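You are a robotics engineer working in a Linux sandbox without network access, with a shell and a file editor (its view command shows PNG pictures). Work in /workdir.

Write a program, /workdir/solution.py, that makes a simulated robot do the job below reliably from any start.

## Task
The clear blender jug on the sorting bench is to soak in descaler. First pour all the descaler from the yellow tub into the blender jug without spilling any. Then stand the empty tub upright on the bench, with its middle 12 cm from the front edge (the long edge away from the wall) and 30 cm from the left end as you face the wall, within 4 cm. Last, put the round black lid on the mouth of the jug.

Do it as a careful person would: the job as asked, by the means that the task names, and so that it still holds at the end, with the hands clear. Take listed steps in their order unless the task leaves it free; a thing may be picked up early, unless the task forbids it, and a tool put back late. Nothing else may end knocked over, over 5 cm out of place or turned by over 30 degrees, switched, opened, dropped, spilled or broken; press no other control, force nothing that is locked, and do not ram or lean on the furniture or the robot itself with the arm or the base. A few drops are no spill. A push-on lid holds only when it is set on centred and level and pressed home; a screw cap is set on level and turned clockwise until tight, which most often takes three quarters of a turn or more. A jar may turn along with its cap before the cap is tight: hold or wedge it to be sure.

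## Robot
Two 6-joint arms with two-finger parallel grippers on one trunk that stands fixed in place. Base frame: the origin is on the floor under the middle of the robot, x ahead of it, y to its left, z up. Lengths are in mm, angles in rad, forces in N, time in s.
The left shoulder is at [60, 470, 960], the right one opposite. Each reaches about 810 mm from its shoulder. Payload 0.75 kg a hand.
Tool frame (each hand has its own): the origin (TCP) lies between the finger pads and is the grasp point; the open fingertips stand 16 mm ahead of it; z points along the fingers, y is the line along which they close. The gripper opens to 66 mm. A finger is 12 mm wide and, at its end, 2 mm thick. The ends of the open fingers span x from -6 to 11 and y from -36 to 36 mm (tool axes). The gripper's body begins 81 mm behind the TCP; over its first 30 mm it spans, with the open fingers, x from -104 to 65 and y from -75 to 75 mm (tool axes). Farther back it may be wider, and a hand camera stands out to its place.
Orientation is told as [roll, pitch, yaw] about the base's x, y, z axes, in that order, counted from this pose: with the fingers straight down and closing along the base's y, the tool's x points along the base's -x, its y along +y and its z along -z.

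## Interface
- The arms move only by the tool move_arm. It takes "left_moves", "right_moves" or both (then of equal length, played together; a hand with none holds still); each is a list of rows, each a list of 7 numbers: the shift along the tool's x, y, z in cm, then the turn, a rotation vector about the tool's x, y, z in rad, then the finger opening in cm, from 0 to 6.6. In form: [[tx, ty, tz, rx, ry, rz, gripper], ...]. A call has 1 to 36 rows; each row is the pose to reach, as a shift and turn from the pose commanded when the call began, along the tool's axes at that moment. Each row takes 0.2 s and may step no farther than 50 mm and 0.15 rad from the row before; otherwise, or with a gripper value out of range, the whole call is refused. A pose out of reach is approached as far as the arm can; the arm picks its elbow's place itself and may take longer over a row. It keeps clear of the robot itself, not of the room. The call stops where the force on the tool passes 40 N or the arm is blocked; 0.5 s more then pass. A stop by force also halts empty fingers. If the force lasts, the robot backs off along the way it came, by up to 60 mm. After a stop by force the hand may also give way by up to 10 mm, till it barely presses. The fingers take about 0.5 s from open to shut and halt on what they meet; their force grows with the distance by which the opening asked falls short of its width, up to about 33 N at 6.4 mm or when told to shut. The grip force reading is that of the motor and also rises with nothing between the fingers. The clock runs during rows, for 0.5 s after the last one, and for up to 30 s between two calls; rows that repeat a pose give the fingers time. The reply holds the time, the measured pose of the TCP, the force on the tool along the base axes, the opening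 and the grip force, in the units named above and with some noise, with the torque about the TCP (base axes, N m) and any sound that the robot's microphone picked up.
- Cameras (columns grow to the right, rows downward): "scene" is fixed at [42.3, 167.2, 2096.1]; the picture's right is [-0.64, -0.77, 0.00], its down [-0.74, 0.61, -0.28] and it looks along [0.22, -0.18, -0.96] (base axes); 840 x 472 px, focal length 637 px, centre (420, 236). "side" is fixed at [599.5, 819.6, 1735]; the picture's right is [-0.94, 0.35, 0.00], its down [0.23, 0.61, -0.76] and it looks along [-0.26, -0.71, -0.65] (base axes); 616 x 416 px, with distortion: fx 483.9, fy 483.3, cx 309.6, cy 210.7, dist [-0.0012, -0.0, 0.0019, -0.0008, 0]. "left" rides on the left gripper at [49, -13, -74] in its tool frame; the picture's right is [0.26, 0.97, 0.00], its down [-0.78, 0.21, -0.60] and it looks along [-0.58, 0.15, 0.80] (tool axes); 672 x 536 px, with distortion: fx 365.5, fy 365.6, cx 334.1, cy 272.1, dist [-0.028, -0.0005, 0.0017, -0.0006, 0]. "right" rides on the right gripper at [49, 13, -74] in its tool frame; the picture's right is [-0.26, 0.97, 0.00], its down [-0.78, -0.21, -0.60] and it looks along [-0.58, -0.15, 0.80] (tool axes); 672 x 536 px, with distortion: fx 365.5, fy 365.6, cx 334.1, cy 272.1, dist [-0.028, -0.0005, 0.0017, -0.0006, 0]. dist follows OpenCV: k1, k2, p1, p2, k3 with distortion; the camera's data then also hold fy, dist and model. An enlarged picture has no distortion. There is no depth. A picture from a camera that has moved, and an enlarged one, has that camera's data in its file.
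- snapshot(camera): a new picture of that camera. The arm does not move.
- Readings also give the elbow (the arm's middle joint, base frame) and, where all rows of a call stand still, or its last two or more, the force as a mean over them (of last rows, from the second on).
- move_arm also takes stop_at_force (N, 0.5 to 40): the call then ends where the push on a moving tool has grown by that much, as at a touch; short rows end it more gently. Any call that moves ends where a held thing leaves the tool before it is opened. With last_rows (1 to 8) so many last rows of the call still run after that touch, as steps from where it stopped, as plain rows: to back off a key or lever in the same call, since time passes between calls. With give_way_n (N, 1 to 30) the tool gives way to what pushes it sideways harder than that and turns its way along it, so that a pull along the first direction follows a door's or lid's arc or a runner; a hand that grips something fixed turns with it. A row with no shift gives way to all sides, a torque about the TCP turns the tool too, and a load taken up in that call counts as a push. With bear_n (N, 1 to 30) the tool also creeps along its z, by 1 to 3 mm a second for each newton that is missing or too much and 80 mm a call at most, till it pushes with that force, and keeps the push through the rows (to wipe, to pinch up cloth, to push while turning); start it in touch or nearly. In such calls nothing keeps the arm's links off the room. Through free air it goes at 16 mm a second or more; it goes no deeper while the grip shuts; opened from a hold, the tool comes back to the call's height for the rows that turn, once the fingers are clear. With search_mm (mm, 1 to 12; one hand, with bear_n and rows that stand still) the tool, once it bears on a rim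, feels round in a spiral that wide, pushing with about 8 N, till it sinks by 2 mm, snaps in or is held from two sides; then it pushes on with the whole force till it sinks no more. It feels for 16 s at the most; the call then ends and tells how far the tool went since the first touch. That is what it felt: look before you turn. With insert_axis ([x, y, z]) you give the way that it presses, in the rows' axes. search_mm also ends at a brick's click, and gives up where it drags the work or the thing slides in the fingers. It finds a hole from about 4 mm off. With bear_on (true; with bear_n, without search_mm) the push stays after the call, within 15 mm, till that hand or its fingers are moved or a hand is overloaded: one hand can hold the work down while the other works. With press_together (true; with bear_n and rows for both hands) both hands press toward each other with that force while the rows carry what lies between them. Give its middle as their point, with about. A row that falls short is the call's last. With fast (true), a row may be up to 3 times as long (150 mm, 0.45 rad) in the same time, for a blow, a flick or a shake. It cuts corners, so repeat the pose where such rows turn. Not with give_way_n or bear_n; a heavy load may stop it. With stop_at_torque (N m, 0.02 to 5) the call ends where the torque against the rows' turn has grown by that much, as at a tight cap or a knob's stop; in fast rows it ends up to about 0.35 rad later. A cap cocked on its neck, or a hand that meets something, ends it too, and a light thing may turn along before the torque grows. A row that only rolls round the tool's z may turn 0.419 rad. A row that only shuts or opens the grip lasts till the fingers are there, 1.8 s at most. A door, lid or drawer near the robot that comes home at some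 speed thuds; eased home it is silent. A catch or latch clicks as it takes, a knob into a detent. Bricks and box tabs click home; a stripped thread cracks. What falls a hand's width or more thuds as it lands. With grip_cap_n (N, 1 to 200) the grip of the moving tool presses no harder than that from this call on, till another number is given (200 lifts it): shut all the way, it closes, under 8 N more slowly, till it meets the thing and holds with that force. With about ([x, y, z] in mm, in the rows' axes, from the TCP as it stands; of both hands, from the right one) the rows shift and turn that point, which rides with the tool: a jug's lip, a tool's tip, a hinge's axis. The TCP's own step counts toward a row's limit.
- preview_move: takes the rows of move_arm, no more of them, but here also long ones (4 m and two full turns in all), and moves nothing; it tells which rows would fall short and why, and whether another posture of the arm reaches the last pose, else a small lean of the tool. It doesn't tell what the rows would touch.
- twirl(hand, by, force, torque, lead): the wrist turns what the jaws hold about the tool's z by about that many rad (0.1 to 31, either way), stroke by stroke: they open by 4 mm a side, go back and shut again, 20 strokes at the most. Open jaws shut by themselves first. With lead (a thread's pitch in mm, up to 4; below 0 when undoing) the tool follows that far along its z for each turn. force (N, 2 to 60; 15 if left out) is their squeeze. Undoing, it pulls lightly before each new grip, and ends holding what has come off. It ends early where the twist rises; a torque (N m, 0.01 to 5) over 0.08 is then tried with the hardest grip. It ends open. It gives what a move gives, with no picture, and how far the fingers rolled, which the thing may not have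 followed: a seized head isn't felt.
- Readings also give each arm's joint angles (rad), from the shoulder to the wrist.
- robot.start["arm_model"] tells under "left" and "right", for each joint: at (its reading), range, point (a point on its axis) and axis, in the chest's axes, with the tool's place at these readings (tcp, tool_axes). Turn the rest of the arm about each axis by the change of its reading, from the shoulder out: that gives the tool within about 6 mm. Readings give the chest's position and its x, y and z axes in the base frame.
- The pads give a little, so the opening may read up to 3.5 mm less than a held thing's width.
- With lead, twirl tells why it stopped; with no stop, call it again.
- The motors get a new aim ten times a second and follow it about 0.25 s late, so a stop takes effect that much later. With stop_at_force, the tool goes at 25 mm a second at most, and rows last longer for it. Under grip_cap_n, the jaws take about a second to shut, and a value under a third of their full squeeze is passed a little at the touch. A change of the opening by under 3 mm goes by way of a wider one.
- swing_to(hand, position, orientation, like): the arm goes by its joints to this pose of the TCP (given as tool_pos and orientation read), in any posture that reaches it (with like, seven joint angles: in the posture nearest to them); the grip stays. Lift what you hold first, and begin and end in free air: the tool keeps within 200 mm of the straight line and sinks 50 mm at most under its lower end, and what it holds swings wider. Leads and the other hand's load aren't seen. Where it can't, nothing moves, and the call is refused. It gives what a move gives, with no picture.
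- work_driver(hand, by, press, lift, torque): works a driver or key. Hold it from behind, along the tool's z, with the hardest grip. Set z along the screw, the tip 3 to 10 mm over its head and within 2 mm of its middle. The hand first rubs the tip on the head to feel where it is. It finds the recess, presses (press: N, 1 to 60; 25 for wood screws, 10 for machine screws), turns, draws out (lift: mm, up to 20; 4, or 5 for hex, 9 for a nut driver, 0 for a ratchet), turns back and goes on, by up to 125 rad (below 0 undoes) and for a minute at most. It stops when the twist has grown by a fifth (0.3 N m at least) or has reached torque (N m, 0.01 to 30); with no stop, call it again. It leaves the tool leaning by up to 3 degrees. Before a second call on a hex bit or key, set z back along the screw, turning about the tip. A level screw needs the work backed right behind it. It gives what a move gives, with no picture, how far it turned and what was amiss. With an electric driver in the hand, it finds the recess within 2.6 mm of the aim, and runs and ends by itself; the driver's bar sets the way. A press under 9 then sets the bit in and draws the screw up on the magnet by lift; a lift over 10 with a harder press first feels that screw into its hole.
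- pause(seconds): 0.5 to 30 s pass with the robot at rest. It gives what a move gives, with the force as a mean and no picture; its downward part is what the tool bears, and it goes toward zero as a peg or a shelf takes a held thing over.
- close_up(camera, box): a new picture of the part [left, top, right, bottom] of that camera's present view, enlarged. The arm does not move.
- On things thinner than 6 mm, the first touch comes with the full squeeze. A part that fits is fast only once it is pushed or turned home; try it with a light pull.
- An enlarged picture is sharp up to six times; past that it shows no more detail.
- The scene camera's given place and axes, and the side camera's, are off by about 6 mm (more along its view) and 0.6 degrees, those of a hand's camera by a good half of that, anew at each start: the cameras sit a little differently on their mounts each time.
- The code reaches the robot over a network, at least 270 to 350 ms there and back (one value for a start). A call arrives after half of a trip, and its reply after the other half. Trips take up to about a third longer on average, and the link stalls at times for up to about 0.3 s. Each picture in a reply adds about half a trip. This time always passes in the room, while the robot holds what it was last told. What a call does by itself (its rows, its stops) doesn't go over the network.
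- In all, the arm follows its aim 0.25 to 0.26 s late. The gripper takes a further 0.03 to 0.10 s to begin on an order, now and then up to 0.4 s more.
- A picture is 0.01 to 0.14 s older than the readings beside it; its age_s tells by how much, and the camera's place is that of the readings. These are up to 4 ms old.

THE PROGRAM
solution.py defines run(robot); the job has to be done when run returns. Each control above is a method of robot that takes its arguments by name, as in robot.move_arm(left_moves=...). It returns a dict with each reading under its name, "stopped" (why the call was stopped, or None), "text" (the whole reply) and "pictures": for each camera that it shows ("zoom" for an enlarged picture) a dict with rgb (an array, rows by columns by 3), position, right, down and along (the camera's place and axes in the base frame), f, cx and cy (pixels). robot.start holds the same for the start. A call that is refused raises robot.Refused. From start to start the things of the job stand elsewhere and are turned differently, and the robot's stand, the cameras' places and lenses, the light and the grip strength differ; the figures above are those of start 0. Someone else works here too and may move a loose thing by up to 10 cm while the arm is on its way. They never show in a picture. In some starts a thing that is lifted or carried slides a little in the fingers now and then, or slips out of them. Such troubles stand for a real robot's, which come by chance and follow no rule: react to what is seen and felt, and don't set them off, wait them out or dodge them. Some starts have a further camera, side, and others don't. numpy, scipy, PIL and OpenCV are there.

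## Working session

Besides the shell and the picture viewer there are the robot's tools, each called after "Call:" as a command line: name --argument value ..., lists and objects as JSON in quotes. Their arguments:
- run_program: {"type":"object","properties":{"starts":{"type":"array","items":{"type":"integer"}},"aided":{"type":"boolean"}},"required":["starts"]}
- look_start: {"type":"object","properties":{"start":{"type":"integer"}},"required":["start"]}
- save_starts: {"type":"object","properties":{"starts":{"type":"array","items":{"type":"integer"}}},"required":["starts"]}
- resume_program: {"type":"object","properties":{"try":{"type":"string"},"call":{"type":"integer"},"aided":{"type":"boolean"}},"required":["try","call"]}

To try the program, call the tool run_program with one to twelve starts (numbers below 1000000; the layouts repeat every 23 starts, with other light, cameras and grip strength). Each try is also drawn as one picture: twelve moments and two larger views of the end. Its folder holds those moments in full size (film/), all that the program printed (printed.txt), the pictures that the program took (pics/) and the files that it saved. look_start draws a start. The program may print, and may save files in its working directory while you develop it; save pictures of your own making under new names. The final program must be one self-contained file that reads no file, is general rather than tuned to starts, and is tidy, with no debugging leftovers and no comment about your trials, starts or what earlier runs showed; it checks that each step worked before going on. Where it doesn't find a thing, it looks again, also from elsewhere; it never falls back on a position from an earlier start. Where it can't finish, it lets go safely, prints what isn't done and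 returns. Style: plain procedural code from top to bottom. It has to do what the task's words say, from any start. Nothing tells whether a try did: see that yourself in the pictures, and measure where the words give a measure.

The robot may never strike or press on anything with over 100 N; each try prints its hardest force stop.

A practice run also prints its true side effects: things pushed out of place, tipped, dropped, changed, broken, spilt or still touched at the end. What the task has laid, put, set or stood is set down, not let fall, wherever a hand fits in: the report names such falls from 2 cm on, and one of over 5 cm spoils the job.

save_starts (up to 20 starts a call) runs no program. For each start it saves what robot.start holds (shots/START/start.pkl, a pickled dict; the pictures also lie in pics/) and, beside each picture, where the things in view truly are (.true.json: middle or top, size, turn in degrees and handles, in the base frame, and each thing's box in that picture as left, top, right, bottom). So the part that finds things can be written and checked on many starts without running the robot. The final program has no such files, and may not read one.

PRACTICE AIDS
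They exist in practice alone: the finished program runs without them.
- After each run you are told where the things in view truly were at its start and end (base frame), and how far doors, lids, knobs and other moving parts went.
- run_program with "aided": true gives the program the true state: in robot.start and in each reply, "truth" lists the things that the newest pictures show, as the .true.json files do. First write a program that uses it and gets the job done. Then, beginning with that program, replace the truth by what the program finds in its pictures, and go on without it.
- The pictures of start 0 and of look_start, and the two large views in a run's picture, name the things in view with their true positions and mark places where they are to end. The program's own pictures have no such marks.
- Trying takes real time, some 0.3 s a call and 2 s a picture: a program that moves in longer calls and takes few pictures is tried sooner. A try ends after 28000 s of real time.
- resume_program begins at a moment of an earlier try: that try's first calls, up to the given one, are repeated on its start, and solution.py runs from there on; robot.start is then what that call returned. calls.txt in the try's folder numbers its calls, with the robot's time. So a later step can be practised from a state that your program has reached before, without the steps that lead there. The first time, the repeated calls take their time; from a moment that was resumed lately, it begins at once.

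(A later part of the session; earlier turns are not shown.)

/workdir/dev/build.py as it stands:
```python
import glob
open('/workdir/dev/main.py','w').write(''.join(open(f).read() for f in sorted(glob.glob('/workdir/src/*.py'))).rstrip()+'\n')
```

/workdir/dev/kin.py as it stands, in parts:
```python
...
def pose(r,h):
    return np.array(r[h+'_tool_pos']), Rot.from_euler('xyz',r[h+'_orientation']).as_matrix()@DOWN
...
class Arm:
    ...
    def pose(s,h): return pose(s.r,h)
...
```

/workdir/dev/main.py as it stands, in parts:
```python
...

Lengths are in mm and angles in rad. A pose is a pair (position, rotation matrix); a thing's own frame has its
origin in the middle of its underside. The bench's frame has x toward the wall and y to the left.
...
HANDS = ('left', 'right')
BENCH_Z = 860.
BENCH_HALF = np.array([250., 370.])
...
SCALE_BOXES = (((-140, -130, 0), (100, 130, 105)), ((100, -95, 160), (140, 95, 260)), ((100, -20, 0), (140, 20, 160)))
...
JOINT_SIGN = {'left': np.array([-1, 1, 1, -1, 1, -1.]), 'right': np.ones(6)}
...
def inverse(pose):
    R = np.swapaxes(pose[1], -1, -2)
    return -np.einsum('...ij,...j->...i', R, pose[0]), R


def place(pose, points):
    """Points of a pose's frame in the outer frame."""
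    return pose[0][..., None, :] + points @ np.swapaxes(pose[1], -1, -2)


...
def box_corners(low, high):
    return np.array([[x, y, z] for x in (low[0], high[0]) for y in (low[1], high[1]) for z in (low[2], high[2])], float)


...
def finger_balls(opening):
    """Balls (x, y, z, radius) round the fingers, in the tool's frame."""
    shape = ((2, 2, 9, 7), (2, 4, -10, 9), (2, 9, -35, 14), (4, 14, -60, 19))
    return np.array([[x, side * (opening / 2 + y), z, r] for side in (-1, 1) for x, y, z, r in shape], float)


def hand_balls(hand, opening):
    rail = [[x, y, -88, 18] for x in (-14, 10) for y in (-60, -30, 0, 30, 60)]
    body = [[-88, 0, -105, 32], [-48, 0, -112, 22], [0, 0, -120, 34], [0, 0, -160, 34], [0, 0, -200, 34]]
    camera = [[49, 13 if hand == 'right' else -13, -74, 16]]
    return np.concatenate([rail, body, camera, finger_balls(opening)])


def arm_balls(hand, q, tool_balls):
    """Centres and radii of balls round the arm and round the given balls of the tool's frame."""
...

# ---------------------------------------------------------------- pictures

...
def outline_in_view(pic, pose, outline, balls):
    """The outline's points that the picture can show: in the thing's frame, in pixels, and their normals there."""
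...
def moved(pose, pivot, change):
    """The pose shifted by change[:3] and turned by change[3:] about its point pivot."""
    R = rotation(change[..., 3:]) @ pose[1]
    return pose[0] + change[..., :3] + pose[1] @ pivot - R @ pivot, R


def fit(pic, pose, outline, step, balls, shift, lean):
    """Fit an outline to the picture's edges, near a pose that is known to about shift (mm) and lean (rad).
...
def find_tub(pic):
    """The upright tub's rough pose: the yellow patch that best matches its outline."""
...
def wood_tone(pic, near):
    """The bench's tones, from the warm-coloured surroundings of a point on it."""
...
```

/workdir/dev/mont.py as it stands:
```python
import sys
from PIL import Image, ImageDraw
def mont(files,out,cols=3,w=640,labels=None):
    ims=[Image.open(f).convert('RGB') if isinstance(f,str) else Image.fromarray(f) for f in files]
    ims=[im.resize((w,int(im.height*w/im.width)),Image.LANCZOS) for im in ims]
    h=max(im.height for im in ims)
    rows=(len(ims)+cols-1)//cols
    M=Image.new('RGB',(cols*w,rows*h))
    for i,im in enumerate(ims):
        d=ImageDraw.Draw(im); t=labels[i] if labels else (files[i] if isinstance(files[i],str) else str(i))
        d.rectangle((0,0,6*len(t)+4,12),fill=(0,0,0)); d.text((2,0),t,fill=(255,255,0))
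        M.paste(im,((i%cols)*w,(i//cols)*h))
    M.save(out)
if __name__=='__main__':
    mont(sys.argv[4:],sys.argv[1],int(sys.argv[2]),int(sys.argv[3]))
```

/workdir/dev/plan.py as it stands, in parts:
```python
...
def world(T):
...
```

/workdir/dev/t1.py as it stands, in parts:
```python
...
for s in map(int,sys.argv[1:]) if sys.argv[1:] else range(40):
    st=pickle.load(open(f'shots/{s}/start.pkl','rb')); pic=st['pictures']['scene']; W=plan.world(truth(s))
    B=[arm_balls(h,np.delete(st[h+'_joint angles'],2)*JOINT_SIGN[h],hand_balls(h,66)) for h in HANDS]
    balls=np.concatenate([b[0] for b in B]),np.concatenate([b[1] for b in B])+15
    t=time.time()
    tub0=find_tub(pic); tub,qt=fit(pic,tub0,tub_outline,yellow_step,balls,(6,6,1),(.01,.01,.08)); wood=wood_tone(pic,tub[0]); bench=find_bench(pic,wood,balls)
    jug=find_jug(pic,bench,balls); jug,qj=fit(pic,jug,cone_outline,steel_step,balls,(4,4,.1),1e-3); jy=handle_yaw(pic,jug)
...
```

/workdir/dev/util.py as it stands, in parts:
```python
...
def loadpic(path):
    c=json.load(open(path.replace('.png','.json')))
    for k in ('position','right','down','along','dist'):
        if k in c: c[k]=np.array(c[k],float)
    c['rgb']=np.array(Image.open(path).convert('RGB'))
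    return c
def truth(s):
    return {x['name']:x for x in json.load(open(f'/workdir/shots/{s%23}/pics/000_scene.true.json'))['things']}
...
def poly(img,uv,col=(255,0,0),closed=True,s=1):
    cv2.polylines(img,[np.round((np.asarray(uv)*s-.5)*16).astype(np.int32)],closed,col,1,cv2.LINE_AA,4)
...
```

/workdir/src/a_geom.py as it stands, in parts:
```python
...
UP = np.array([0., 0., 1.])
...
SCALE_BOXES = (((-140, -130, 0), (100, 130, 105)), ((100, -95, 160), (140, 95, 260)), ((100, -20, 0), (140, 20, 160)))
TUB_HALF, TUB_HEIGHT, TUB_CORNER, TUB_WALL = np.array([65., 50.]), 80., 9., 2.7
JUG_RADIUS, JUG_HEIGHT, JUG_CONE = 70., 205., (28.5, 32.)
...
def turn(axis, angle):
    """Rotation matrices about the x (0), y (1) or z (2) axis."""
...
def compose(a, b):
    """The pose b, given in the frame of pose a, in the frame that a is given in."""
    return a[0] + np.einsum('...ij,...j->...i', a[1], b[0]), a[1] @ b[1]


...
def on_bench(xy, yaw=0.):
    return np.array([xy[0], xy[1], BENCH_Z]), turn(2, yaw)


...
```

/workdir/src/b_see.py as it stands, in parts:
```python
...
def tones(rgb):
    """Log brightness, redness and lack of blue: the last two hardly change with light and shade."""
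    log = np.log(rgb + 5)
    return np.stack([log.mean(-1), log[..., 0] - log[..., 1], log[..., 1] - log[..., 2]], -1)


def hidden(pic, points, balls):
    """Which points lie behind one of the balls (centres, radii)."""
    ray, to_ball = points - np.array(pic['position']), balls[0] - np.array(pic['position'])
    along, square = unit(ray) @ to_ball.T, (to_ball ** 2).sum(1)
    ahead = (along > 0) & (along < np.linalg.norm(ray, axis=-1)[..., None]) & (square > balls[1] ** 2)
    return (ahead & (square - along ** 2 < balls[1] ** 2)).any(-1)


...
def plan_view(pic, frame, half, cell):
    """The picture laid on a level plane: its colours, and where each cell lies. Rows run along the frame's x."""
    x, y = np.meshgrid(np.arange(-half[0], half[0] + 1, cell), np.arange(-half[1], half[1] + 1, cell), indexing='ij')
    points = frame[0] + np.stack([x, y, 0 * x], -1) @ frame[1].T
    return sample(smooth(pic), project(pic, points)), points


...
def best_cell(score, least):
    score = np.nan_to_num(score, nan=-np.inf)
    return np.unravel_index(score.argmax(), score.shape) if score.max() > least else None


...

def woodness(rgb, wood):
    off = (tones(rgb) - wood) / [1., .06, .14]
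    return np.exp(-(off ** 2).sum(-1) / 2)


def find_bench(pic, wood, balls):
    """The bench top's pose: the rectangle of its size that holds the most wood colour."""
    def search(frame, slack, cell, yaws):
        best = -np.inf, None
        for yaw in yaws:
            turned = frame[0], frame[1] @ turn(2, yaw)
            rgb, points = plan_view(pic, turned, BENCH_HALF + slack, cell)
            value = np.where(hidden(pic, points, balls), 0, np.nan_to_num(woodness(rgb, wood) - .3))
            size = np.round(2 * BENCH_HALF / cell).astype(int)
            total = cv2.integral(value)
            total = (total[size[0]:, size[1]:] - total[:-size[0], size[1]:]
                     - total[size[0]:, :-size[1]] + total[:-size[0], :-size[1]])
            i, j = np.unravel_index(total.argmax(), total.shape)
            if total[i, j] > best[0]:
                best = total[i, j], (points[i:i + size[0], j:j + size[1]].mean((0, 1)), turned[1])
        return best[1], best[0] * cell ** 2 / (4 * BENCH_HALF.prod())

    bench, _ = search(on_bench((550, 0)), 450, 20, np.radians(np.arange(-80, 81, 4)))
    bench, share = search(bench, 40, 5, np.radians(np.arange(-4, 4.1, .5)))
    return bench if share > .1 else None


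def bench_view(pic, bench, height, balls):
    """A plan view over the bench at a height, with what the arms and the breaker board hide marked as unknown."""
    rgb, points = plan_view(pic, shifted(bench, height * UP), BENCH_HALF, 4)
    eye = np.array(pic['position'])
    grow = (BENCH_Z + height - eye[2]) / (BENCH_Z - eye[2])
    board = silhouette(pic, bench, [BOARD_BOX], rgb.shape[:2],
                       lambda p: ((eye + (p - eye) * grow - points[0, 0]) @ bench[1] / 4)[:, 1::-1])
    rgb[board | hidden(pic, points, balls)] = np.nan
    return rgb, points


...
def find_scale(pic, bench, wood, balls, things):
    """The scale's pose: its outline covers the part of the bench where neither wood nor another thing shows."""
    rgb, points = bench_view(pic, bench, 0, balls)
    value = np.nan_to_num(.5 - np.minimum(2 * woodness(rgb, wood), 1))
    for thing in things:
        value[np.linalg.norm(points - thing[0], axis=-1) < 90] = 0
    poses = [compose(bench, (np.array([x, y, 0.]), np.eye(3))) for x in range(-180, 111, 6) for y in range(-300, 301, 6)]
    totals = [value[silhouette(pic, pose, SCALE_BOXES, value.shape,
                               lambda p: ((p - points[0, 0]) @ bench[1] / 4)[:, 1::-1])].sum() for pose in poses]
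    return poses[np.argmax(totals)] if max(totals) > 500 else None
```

View /workdir/out/m1.png

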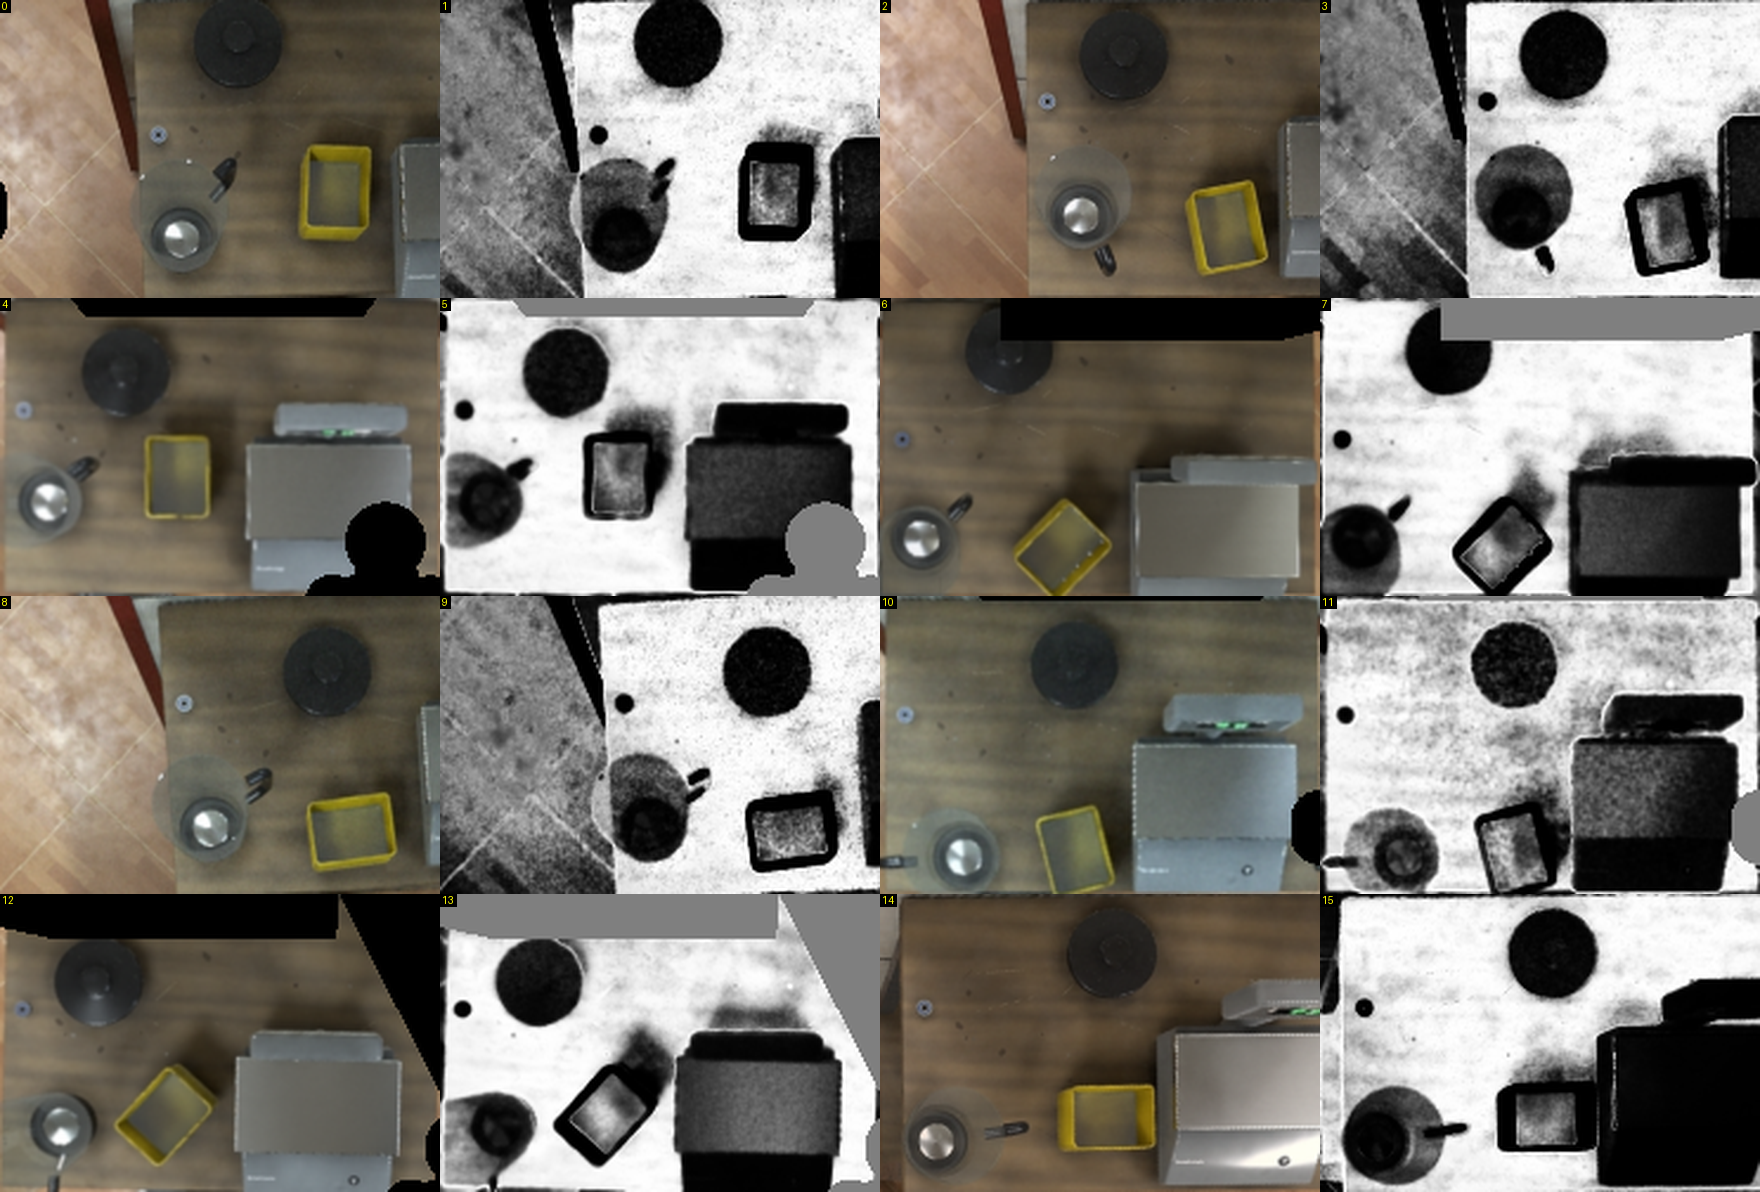

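```bash
cd /workdir; python3 - <<'E'
s=open('src/b_see.py').read()
a=s.index('def woodness'); b=s.index('def bench_view')
s=s[:a]+'''def woodness(rgb, wood):
    off = tones(rgb) - wood
    off[..., 0] = np.maximum(off[..., 0] - .15, -.3 * off[..., 0])
    return np.exp(-((off / [.25, .06, .14]) ** 2).sum(-1) / 2)


def find_bench(pic, wood, balls):
    """The bench top's pose: the rectangle of its size with wood just inside its edges and none just outside."""
    def search(frame, slack, cell, yaws):
        best = -np.inf, None
        size, band = np.round(2 * BENCH_HALF / cell).astype(int), 2
        for yaw in yaws:
            turned = frame[0], frame[1] @ turn(2, yaw)
            rgb, points = plan_view(pic, turned, BENCH_HALF + slack, cell)
            value = np.where(hidden(pic, points, balls), 0, np.nan_to_num(woodness(rgb, wood) - .4))
            inner, whole, outer = (cv2.boxFilter(value, -1, tuple(map(int, size[::-1] + 2 * grow)), normalize=False,
                                                 borderType=cv2.BORDER_CONSTANT) for grow in (-band, 0, band))
            score = (2 * whole - inner - outer) / (2 * band * size.sum()) + .5 * whole / size.prod()
            if score.max() > best[0]:
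                corner = points[best_cell(score, -np.inf)] - turned[1] @ (np.r_[1 - size % 2, 0] * cell / 2)
                best = score.max(), (corner, turned[1])
        return best

    _, bench = search(on_bench((550, 0)), 450, 10, np.radians(np.arange(-81, 82, 3)))
    score, bench = search(bench, 40, 4, np.radians(np.arange(-2, 2.1, .4)))
    return bench if score > .25 else None


'''+s[b:]
s=s.replace("value = np.nan_to_num(.5 - np.minimum(2 * woodness(rgb, wood), 1))","value = np.nan_to_num(.5 - woodness(rgb, wood))")
open('src/b_see.py','w').write(s)
E
python3 dev/build.py; python3 dev/t1.py
```

```text
0 [22.9 -5.1] tub [ 2.7 -3.3] -0.1 0.76 bench [-3.9  2.1] 0.4 jug [-1.1  1.8] -4.0 1.0 lid [1.9 0.1] 0.83 scale [-3.7 -2.9] 7.1
1 [-15.4  -3.1] tub [ 2.8 -2.1] -1.2 0.75 bench [-1.6  0.1] -0.4 jug [1.7 1.3] 2.0 1.0 lid [ 0.8 -1.1] 0.84 scale [ 1.2 -9.4] 6.0
2 [ 4.6 -2.1] tub [1.3 1.7] 3.1 0.78 bench [-1.6  5.1] 0.4 jug [-3.2 -0.5] 2.0 1.0 lid [-2.4  1.5] 0.74 scale [-3.4  0.4] 4.3
3 [-13.2  -2.5] tub [-1.  -0.5] -0.2 0.8 bench [ 0.2 -2.1] -0.8 jug [-0.1  1.5] 1.0 1.0 lid [ 0.2 -1.6] 0.64 scale [-34.   18.9] 5.5
4 [  3.9 -11.1] tub [ 1.  -3.2] 0.6 0.73 bench [-0.9  0.1] 0.4 jug [-1.4  3.4] -4.0 1.0 lid [1.3 1.2] 0.85 scale [  4.4 -16.7] 4.0
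5 [ 7.9 -8.5] tub [ 2.6 -3.1] -0.1 0.75 bench [-4.9  1.5] 0.0 jug [-2.5  1.9] -5.0 1.0 lid [0.3 1.5] 0.86 scale [ 0.1 -8.5] 5.1
6 [-12.   5.] tub [ 3.  -2.1] -0.5 0.73 bench [-1.  2.] 0.0 jug [-1.   0.7] 5.0 1.0 lid [0.6 0.1] 0.83 scale [ 1. -8.] 5.7
7 [5.2 9.2] tub [ 1.5 -2.2] 0.3 0.75 bench [1.8 3.8] 0.0 jug [-0.4  0.9] 3.0 1.0 lid [-1.1  1. ] 0.83 scale [ -0.2 -12.2] 4.5
8 [ 6.3 -8. ] tub [ 0.8 -2.8] -0.3 0.74 bench [-0.6 14.2] -1.0 jug [1.5 3.5] -4.0 1.0 lid [2.6 0.6] 0.69 scale [7.3 5.6] 4.8
9 [14.9  6.2] tub [ 3.5 -1.1] -0.4 0.79 bench [-1.9  0.8] 0.0 jug [-1.9 -1.9] -3.0 0.96 lid [ 0.3 -0.5] 0.92 scale [-5.9 -3.2] 4.6
10 [14.4 -3. ] tub [ 3.3 -2.1] -0.8 0.73 bench [-1.5  4. ] -0.4 jug [0.3 2.8] 4.0 1.0 lid [ 0.5 -0.7] 0.68 scale [  0.1 -17.5] 4.6
11 [-20.5  -6.5] tub [ 3.4 -8.4] 0.2 0.99 bench [-6.5 -0.5] 0.0 jug [-0.8 -1.8] 3.0 1.0 lid [-3.7 -0.4] 0.79 scale [-4.5  7.5] 4.6
12 [-15.3  -2.8] tub [-0.4 -2.5] -0.3 0.73 bench [-1.7  3.8] 0.0 jug [1.3 3. ] 17.0 1.0 lid [1.9 1.8] 0.75 scale [  1.3 -12.2] 4.1
13 [-11.3 -10.2] tub [-1.9 -1.6] 0.4 0.85 bench [-1.7  3.2] 0.0 jug [-0.3  2.6] -1.0 1.0 lid [1.3 1.8] 0.75 scale [ 13.3 -15.8] 4.4
14 [-4.4 -4.1] tub [-0.1  3.5] 0.1 0.83 bench [-42.6  -2.9] 0.0 jug [-0.4 -2.3] 2.0 1.0 lid [-2.2 -0. ] 0.75 scale [-13.6   5.1] 5.0
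15 [5.9 2.6] tub [3.6 1.5] -0.1 0.78 bench [5.1 4.5] 0.8 jug [-2.8  1.3] 4.0 0.89 lid [3.5 5.6] 0.82 scale [ 2.6 -0.7] 4.3
16 [ 2.8 -6.3] tub [ 3.1 -1.5] 0.4 0.81 bench [4.2 3.3] 0.4 jug [-0.5 -2.8] 0.0 1.0 lid [-0.6 -0.8] 0.63 scale [-0.6  5.2] 4.0
17 [10.4  1.9] tub [ 1.2 -2.2] -0.8 0.83 bench [-3.4  1.1] -0.8 jug [ 0.1 -0.2] -4.0 0.97 lid [-0.3 -1.4] 0.82 scale [ -2.  -13.6] 4.3
18 [ -0.3 -22.9] tub [3.5 2.7] -0.6 0.69 bench [ 1.3 -4.1] -0.4 jug [ 0.4 -3.7] 3.0 1.0 lid [-0.8 -3.6] 0.81 scale [-1.9 -1.6] 5.8
19 [ 5.9 -8.9] tub [1.6 3. ] -0.0 0.77 bench [-3.  -2.1] -0.8 jug [ 0.7 -0.8] -2.0 1.0 lid [ 0.2 -3.1] 0.8 scale [-3.3  1.2] 5.2
20 [-19.1  -8.4] tub [ 1.9 -2.2] -1.1 0.74 bench [-1.8  5.4] -0.4 jug [1.8 3.7] 4.0 1.0 lid [ 1.4 -0.3] 0.79 scale [  1.8 -16.1] 5.1
21 [-7.2 -6.2] tub [ 2.  -2.2] 0.5 0.76 bench [0.2 9.2] 0.4 jug [-2.7  3.2] 5.0 1.0 lid [0.9 4.8] 0.8 scale [ 3.5 -7.5] 4.5
22 [-3.7  6.2] tub [ 3.5 -3.3] -0.1 0.75 bench [-3.3  0.8] -0.8 jug [1.8 2.4] 1.0 1.0 lid [ 2.  -0.5] 0.78 scale [2.4 4.2] 4.3
23 [-0.5  7.3] tub [ 1.5 -2.8] -0.4 0.84 bench [1.4 5.7] -0.4 jug [ 2.8 -1.8] -1.0 1.0 lid [-0.8 -3.1] 0.68 scale [-6.7  8.7] 4.2
24 [ 9.6 10.2] tub [-0.7 -3.4] -0.8 0.78 bench [1.5 6.8] -0.4 jug [0.5 1.4] -4.0 1.0 lid [ 2.1 -0.8] 0.77 scale [-1.8  3.3] 4.0
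25 [13.5  8.7] tub [ 1.4 -1.8] -0.1 0.75 bench [-0.5  0.3] 0.0 jug [-0.7  0.3] 2.0 1.0 lid [ 0.7 -0.1] 0.76 scale [-3.5 -9.7] 4.1
26 [ 5.5 10.9] tub [2.5 0.2] -0.1 0.87 bench [-2.7  3. ] 0.0 jug [ 0.8 -1.2] -5.0 1.0 lid [-1.  -0.4] 0.78 scale [-29.5  11.5] 3.7
27 [  7.  -13.3] tub [ 2.6 -1.4] -1.0 0.83 bench [-3.9  0.3] -1.2 jug [ 2.6 -1.1] 2.0 1.0 lid [-0.8 -4.6] 0.77 scale [ -3.8 -13.4] 3.9
28 [7.4 8.1] tub [ 2.7 -1.5] 0.1 0.77 bench [-0.4  0.9] 0.4 jug [-2.3  0.3] -5.0 0.94 lid [-1.2  2.3] 0.76 scale [-0.1 -9.7] 3.5
29 [-4.6 14.2] tub [0.1 3. ] 0.8 0.66 bench [3.5 2.7] 1.6 jug [-4.4 -1.2] 5.0 0.99 lid [3.8 3.2] 0.83 scale [-1.5 -5.3] 4.2
30 [ 6.  11.6] tub [ 2.3 -3.6] 0.1 0.87 bench [1.  1.4] 0.0 jug [1.1 1.5] 0.0 1.0 lid [-0.3 -0. ] 0.72 scale [-1.   3.4] 4.1
31 [ 7.4 -9.4] tub [-1.1 -1.2] -0.5 0.84 bench [-0.4 -1.6] 0.4 jug [-0.9  0.1] -1.0 1.0 lid [-0.4  1.1] 0.66 scale [  5.9 -12.2] 4.0
32 [19.5 -5. ] tub [ 3.5 -1.2] -0.6 0.75 bench [-6.5 -2.1] 0.4 jug [-1.7  4.2] 3.0 0.96 lid [3.  1.2] 0.86 scale [ 2.7 -6.7] 3.9
33 [ 6.4 -6.9] tub [ 4.  -1.2] -0.1 0.87 bench [0.6 3.9] 0.0 jug [ 0.4 -0.8] -2.0 1.0 lid [1.2 0.1] 0.62 scale [  3.6 -12.1] 3.9
34 [-0.9  9.9] tub [ 3.2 -2. ] 0.3 0.75 bench [-2.1  3.1] -0.4 jug [-0.5 -0.6] 3.0 1.0 lid [0.  1.7] 0.8 scale [-1.3  5.8] 3.6
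35 [-5.6 -0.4] tub [-2.7  0.5] -0.7 0.8 bench [-5.   1.6] -1.0 jug [3.1 3.1] 5.0 0.96 lid [-0.  -2.3] 0.61 scale [-4.9  5.2] 4.1
36 [-1.4  1.8] tub [ 3.6 -0.9] -0.3 0.67 bench [-1.6  1.2] 0.0 jug [-1.  -3.9] -4.0 1.0 lid [-2.  -0.9] 0.67 scale [1.4 0.2] 4.1
37 [-10.3   1.4] tub [2.6 0.1] -0.3 0.71 bench [-6.7  1.6] -0.4 jug [-0.9 -2.8] 2.0 1.0 lid [-3.8 -3.2] 0.86 scale [-2.9 -1.7] 4.4
38 [1.3 3.1] tub [ 2.2 -1.2] 0.1 0.87 bench [-4.3  3.9] 0.4 jug [-2.4 -0.9] 1.0 0.96 lid [-2.   1.9] 0.72 scale [-2.1  5.3] 4.2
39 [ 0.4 10.8] tub [ 2.5 -2.4] -0.1 0.83 bench [-1.4  2.2] -0.4 jug [ 0.7 -0.2] -3.0 1.0 lid [ 1.7 -0.6] 0.65 scale [ 3.4 -1.7] 4.1
```

```bash
cd /workdir; cat > dev/t2.py <<'E'
import sys,time,pickle; sys.path.insert(0,'dev')
from main import *
from mont import mont
from util import truth,poly
import plan
ims=[]
for s in (14,8,21,4,13,9):
    st=pickle.load(open(f'shots/{s}/start.pkl','rb')); pic=st['pictures']['scene'];W=plan.world(truth(s))
    B=[arm_balls(h,np.delete(st[h+'_joint angles'],2)*JOINT_SIGN[h],hand_balls(h,66)) for h in HANDS]
    balls=np.concatenate([b[0] for b in B]),np.concatenate([b[1] for b in B])+15
    tub=find_tub(pic);tub,qt=fit(pic,tub,tub_outline,yellow_step,balls,(6,6,1),(.01,.01,.08)); e=tub[0]-W['tub'][0];e[2]=0
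    pic['position']=pic['position']-e
    wood=wood_tone(pic,tub[0]); bench=on_bench(W['bench'][0],W['bench'][1])
    rgb,p=plan_view(pic,bench,BENCH_HALF+70,1.4)
    im=np.nan_to_num(rgb).astype(np.uint8); eye=pic['position']
    for box in SCALE_BOXES[:2]+(((-250,-370,-0.1),(250,370,0)),):
        X=place(on_bench(W['scale'][0],W['scale'][1]) if box[0][0]>-200 else bench,box_corners(*box)); ray=X-eye; X=eye+ray*(BENCH_Z-eye[2])/ray[:,2:]
        U=((X-p[0,0])@bench[1]/1.4)[:,1::-1]
        poly(im,U[[0,2,6,4]],(255,0,0));poly(im,U[[1,3,7,5]],(0,255,255))
    ims+=[np.ascontiguousarray(im[::-1,::-1])]
    if s in (14,8,21): ims+=[np.repeat((np.nan_to_num(woodness(rgb,wood),nan=.5)*255).astype(np.uint8)[::-1,::-1,None],3,2)]
mont(ims,'out/m1.png',3,630)
E
python3 dev/t2.py
```

```text
(no output)
```

View /workdir/out/m1.png

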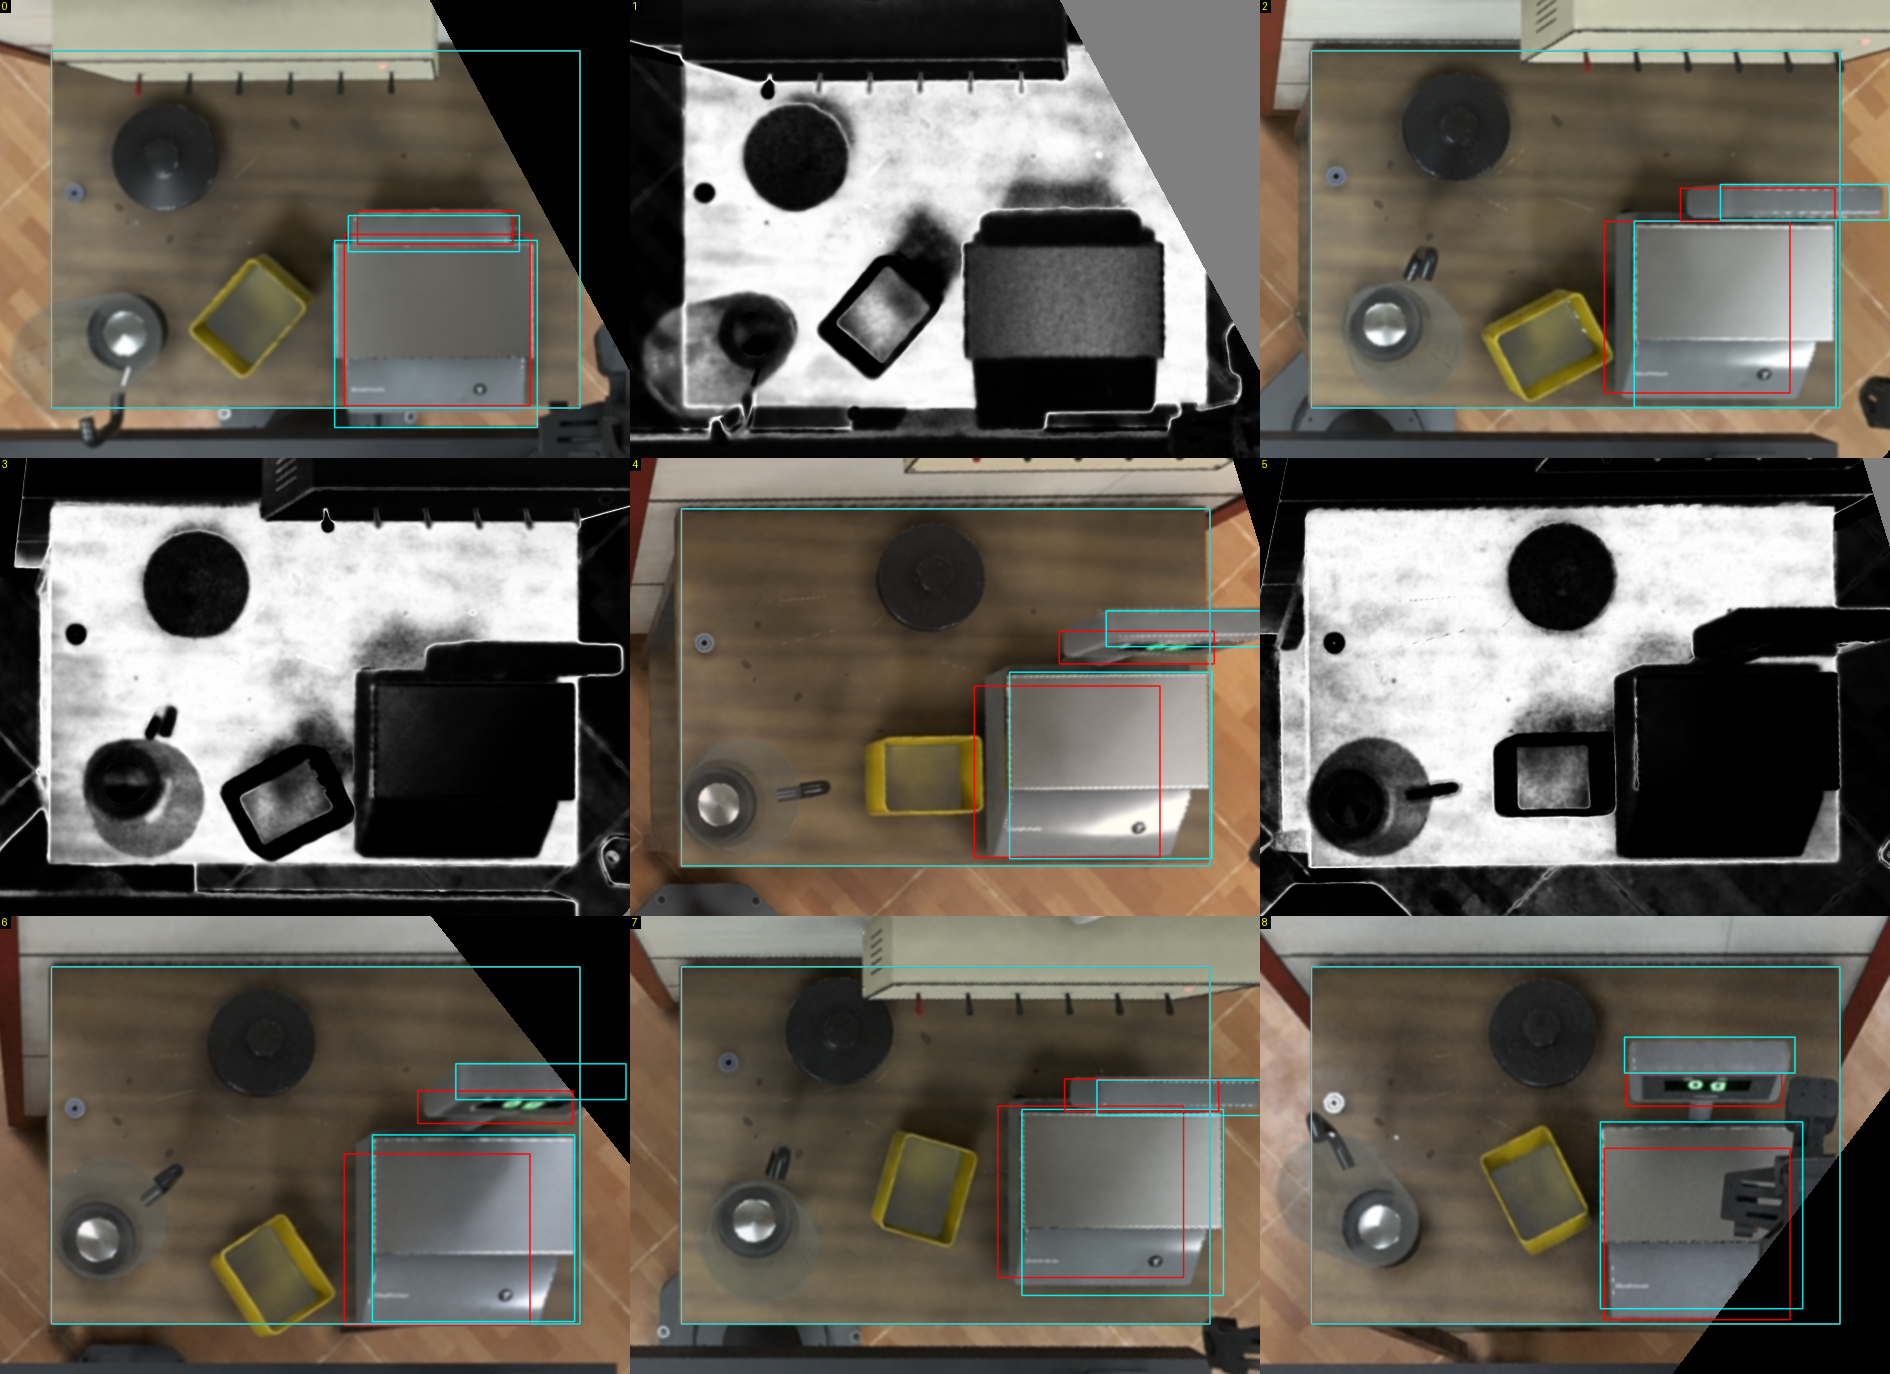

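```bash
cd /workdir; python3 - <<'E'
s=open('src/b_see.py').read()
a=s.index('def find_bench'); b=s.index('def bench_view')
s=s[:a]+'''def wood_edge(rgb, wood):
    """For each row, the share of its cells where the wood of the rows before it ends."""
    rgb = ndimage.uniform_filter1d(np.nan_to_num(rgb), 15, axis=1)
    tone = tones(rgb)
    change = np.linalg.norm((np.roll(tone, -1, 0) - np.roll(tone, 1, 0)) * [1, 3, 3], axis=-1)
    return (change / (change + .08) * np.roll(woodness(rgb, wood), 3, 0) * np.roll(rgb[..., 0] > 0, -2, 0)).mean(1)


def find_bench(pic, wood):
    """The bench top's pose: the rectangle of its size that holds the most wood, set on its front and side edges."""
    best, bench = .1, None
    for yaw in np.radians(np.arange(-81, 82, 3)):
        frame = on_bench((550, 0), yaw)
        rgb, points = plan_view(pic, frame, BENCH_HALF + 450, 10)
        score = ndimage.uniform_filter(np.nan_to_num(woodness(rgb, wood) - .3), np.round(BENCH_HALF / 5), mode='constant')
        if score.max() > best:
            best, bench = score.max(), (points[best_cell(score, 0)], frame[1])
    if bench is None:
        return None
    best, rough, slack = .4, bench, 90
    bench = None
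    for yaw in np.radians(np.arange(-5, 5.1, .5)):
        frame = rough[0], rough[1] @ turn(2, yaw)
        rgb, _ = plan_view(pic, frame, BENCH_HALF + slack, 2)
        lengthwise, crosswise = rgb[:, slack // 2:-slack // 2], rgb[slack // 2:-slack // 2].swapaxes(0, 1)
        depth = wood_edge(lengthwise[::-1], wood)[::-1][:slack + 1] + .3 * wood_edge(lengthwise, wood)[-slack - 1:]
        width = wood_edge(crosswise[::-1], wood)[::-1][:slack + 1] + wood_edge(crosswise, wood)[-slack - 1:]
        if depth[3:-3].max() + width[3:-3].max() > best:
            best = depth[3:-3].max() + width[3:-3].max()
            bench = compose(frame, (np.r_[depth[3:-3].argmax(), width[3:-3].argmax(), 0] * 2. - (slack - 6) * (1 - UP),
                                    np.eye(3)))
    return bench


'''+s[b:]
open('src/b_see.py','w').write(s)
s=open('src/a_geom.py').read()
a=s.index('SCALE_BOXES'); b=s.index('TUB_HALF,')
s=s[:a]+'''SCALE_BOXES = (((-140, -120, 12), (115, 120, 65)), ((-62, -128, 65), (100, 128, 105)),
               ((100, -20, 65), (135, 20, 165)), ((100, -92, 165), (140, 92, 260)))
'''+s[b:]
open('src/a_geom.py','w').write(s)
E
sed -i 's/find_bench(pic,wood,balls)/find_bench(pic,wood)/; s/    print(s,e,.*/    print(s,"bench",f(bench,"bench"),dy(yaw(bench[1]),W["bench"][1],360),"scale",f(scale,"scale"),round(time.time()-t,1),end=" | " if s%2==0 else "\\n")/' dev/t1.py; python3 dev/build.py; python3 dev/t1.py
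```

```text
0 bench [-6.9 -0.9] 0.0 scale [-1.9  1.1] 5.3 | 1 bench [-2.6  1.2] -1.0 scale [-1.7 -1.4] 5.2
2 bench [-2.6  4.1] 0.0 scale [-5.6  0.1] 7.8 | 3 bench [-1.   0.8] -1.0 scale [-36.   21.7] 4.8
4 bench [-1.9  1. ] 0.5 scale [-2.3 -4. ] 4.7 | 5 bench [-3.8 -1.6] 0.5 scale [ 2.6 -0.2] 4.8
6 bench [-6.  1.] 0.0 scale [ 2. -3.] 4.8 | 7 bench [0.8 4.8] 0.0 scale [-1.2  0.8] 5.0
8 bench [ 0.7 -1. ] 0.0 scale [-0.3  1. ] 5.1 | 9 bench [-4.9 -0.2] 0.0 scale [-2.9 -4.2] 4.8
10 bench [-0.7 -0.9] -0.5 scale [-5.2 -4.3] 4.7 | 11 bench [-5.6 -1.4] -0.5 scale [-5.   1.5] 4.7
12 bench [-0.7  0.8] 0.0 scale [ 2.3 -3.2] 5.0 | 13 bench [-2.7  0.2] 0.0 scale [ 0.3 -0.8] 5.2
14 bench [-3.7 -1.9] -1.0 scale [-1.6  1.9] 5.0 | 15 bench [-5.8  1.4] 1.0 scale [4.2 2.1] 5.1
16 bench [3.2 2.3] 0.5 scale [-1.3 -1.9] 4.9 | 17 bench [-6.4  2.1] -0.5 scale [-3.9 -1. ] 5.1
18 bench [ 0.2 -3.1] -0.5 scale [-3.2 -0.4] 5.2 | 19 bench [-1.9 -1. ] -1.0 scale [-2.8  2.6] 5.4
20 bench [-0.6  6.5] -1.0 scale [-4.8 -2.1] 5.4 | 21 bench [-0.5  8.1] 0.5 scale [-3.   3.2] 5.3
22 bench [-2.3  1.8] -0.5 scale [-1.9 -1.3] 5.1 | 23 bench [0.4 4.8] -0.5 scale [-8.1  2.1] 5.4
24 bench [0.4 1.9] -0.5 scale [-3.1 -1.4] 5.2 | 25 bench [-1.5  1.3] 0.0 scale [-4.5 -2.7] 5.5
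26 bench [-2.7  1.6] -0.5 scale [-35.9  14.2] 5.1 | 27 bench [-3.  -0.6] -1.0 scale [-8.1 -2.6] 5.2
28 bench [-1.4  3.9] 0.0 scale [-2.4 -0.1] 5.1 | 29 bench [ 2.6 -1.2] 1.0 scale [ 1.6 -7.6] 5.3
30 bench [-0.1  2.5] -0.5 scale [-3.6 -0.7] 5.3 | 31 bench [ 0.7 -0.6] 0.5 scale [1.2 0.6] 5.0
32 bench [-7.5  1. ] 0.0 scale [ 0.5 -3. ] 5.2 | 33 bench [1.6 0.9] 0.0 scale [-1.4 -3.1] 4.9
34 bench [-3.1  2.1] 0.0 scale [-1.1  4.1] 5.1 | 35 bench [-3.9  0.4] -1.0 scale [-9.9 -1.9] 4.8
36 bench [-0.6  0.2] 0.0 scale [-3.6 -0.8] 4.6 | 37 bench [-5.7  0.6] 0.0 scale [-6.7  2.6] 4.4
38 bench [-5.3  4.8] 0.5 scale [-2.8  6.1] 4.3 | 39 bench [-0.5  3.2] -0.5 scale [-2.  -0.7] 4.4
```

```bash
cd /workdir; cat > dev/dbg.py <<'E'
import sys; sys.path.insert(0,'/workdir/dev')
from main import *
from util import loadpic,truth
from mont import mont
np.set_printoptions(precision=1,suppress=True,linewidth=200)
NOB=(np.zeros((0,3)),np.zeros(0))
def draw(pic,pose,outline,balls,im=None,col=(255,0,0),gain=.7):
    if im is None: im=((pic['rgb']/255.)**gain*255).astype(np.uint8)
    X,uv,a=outline_in_view(pic,pose,outline,balls)
    for u in uv: cv2.circle(im,(int(u[0]*8-4),int(u[1]*8-4)),8,col,-1,cv2.LINE_AA,3)
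    return im
def tool_of(pic,h):
    s=1 if h=='left' else -1
    C=np.array([[.26*s,.97,0],[-.78,.21*s,-.6],[-.58,.15*s,.8]]); u,_,v=np.linalg.svd(C);C=u@v
    R=np.array([pic['right'],pic['down'],pic['along']]).T@C
    return pic['position']-R@[49,-13*s,-74],R
def rv(R): return np.degrees(Rotation.from_matrix(R).as_rotvec())
E
cat > dev/t3.py <<'E'
from dbg import *
import time
rng=np.random.default_rng(1); ims=[]
def test(f,h,w,pose,outline,step,shift,lean,n=4):
    pic=loadpic('/workdir/runs/'+f+'.png'); tool=tool_of(pic,h); B=finger_balls(w); balls=place(tool,B[:,:3]),B[:,3]
    print(f)
    for i in range(n):
        g=moved(pose,np.array([0,0,30.]),np.r_[rng.normal(size=3)*shift*.6,rng.normal(size=3)*np.array(lean)*.3])
        t=time.time();p,q=fit(pic,g,outline,step,balls,shift,lean)
        print('   ',p[0]-pose[0],rv(p[1]@pose[1].T),round(q,2),round(time.time()-t,1),'in tool',compose(inverse(tool),p)[0])
    ims.append(draw(pic,p,outline,balls))
L=on_bench((646,76))
for f in('004','007','009','012'): test(f'007_start0/pics/{f}_left','left',66,L,lid_outline,dark_step,12,(.08,.08,1e-3))
T=on_bench((383,-68),np.radians(-4))
for f in('004','006','008','013'): test(f'006_start0/pics/{f}_left','left',40,T,tub_outline,yellow_step,12,(.08,.08,.05))
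mont(ims,'/workdir/out/m1.png',4,480)
E
cd dev; python3 t3.py
```

```text
007_start0/pics/004_left
    [ 5.3 -1.4 -3.5] [-2.2 -1.8 -0. ] 0.6 0.2 in tool [ 38.5  -0.9 147.1]
    [ 3.3 -0.9 -2. ] [-0.5 -3.5  0. ] 0.54 0.2 in tool [ 38.9  -1.6 144.7]
    [ 3.4 -1.  -2.1] [-0.6 -3.5  0. ] 0.54 0.2 in tool [ 38.9  -1.6 144.9]
    [ 4.7 -1.2 -3.5] [-2.  -1.2 -0. ] 0.7 0.2 in tool [ 38.8  -1.1 146.7]
007_start0/pics/007_left
    [ 2.7 -0.  -1.6] [-1.1 -0.8 -0. ] 0.63 0.2 in tool [38.6  1.9 97.9]
    [ 2.6 -0.2 -1.4] [-0.6 -1.   0. ] 0.56 0.2 in tool [38.4  1.6 97.8]
    [ 2.8 -0.6 -1.7] [-0.6 -1.3 -0. ] 0.61 0.2 in tool [38.4  1.5 98.2]
    [ 3.2 -0.8 -2.4] [-1.3 -0.7 -0. ] 0.63 0.2 in tool [38.5  1.4 99. ]
007_start0/pics/009_left
    [ 2.9  0.4 -1.4] [-1.5 -0.3 -0. ] 0.63 0.2 in tool [32.7  2.3 64.2]
    [ 2.8  0.5 -1.3] [-1.5 -0.4  0. ] 0.63 0.2 in tool [32.7  2.3 64. ]
    [ 2.9  0.3 -1.4] [-1.5 -0.4 -0. ] 0.64 0.2 in tool [32.6  2.3 64.2]
    [ 3.   0.2 -1.5] [-1.5 -0.3 -0. ] 0.63 0.2 in tool [32.6  2.2 64.4]
007_start0/pics/012_left
    [ 3.1 -0.  -1.2] [-2.1 -0.9 -0. ] 0.61 0.2 in tool [29.1  2.7 44. ]
    [ 3.1 -0.1 -1.1] [-2.2 -1.   0. ] 0.59 0.2 in tool [29.   2.7 44.1]
    [ 3.1 -0.  -1.2] [-2.2 -0.9 -0. ] 0.55 0.2 in tool [29.   2.7 44. ]
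    [ 3.1 -0.  -1.2] [-2.1 -0.9 -0.1] 0.57 0.2 in tool [29.1  2.7 44. ]
006_start0/pics/004_left
    [7.1 2.2 0.7] [-1.2  0.4  2.2] 0.99 0.2 in tool [ 67.6 -41.9 139.3]
    [6.9 2.3 0.8] [-1.1  0.5  2.2] 1.0 0.2 in tool [ 67.7 -41.8 139.2]
    [7.2 2.1 0.6] [-1.3  0.4  2.2] 1.0 0.2 in tool [ 67.6 -41.9 139.5]
    [7.1 2.2 0.7] [-1.2  0.4  2.2] 0.98 0.2 in tool [ 67.6 -41.9 139.3]
006_start0/pics/006_left
    [16.3  2.1  1.4] [-0.9  3.4  2.3] 0.65 0.2 in tool [ 46.  -50.2 105. ]
    [4.9 2.8 1.5] [-0.7  0.3  2.2] 0.83 0.2 in tool [ 54.2 -49.9  96.9]
    [11.3  2.1  3.2] [-0.5  4.2  3.1] 0.69 0.2 in tool [ 48.4 -50.3 100.2]
    [14.3  2.4  2.1] [-0.5  3.7  3. ] 0.69 0.2 in tool [ 47.1 -50.  103.1]
006_start0/pics/008_left
    [ 5.3 -0.1  1.3] [-0.6 -0.2 -1. ] 0.79 0.3 in tool [ 40.9 -55.1  41.3]
    [9.  2.4 5.1] [ 0.2 -5.8  2.6] 0.85 0.2 in tool [ 35.6 -52.4  41. ]
    [ 0.6 -1.4  4.8] [ 0.1 -5.6  1.4] 0.88 0.2 in tool [ 41.9 -56.5  35.5]
    [-6.   2.1  5.1] [0.9 2.7 0.2] 0.0 0.0 in tool [ 46.5 -53.2  30.7]
006_start0/pics/013_left
    [ 4.2 -1.3  3. ] [-0.9 -1.6 -0.1] 0.24 0.2 in tool [ 44.7 -48.7  43.3]
    [ 0.4 -3.5  2.4] [-2.5 -0.2  1.3] 0.81 0.2 in tool [ 47.8 -51.1  41.1]
    [18.1  6.2 -0.5] [ 0.  -0.8 -2.1] 0.77 0.2 in tool [ 37.8 -40.5  55.4]
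    [ 2.  -1.4  1.6] [-1.6 -0.1  1.4] 0.77 0.2 in tool [ 47.3 -48.9  42.8]
```

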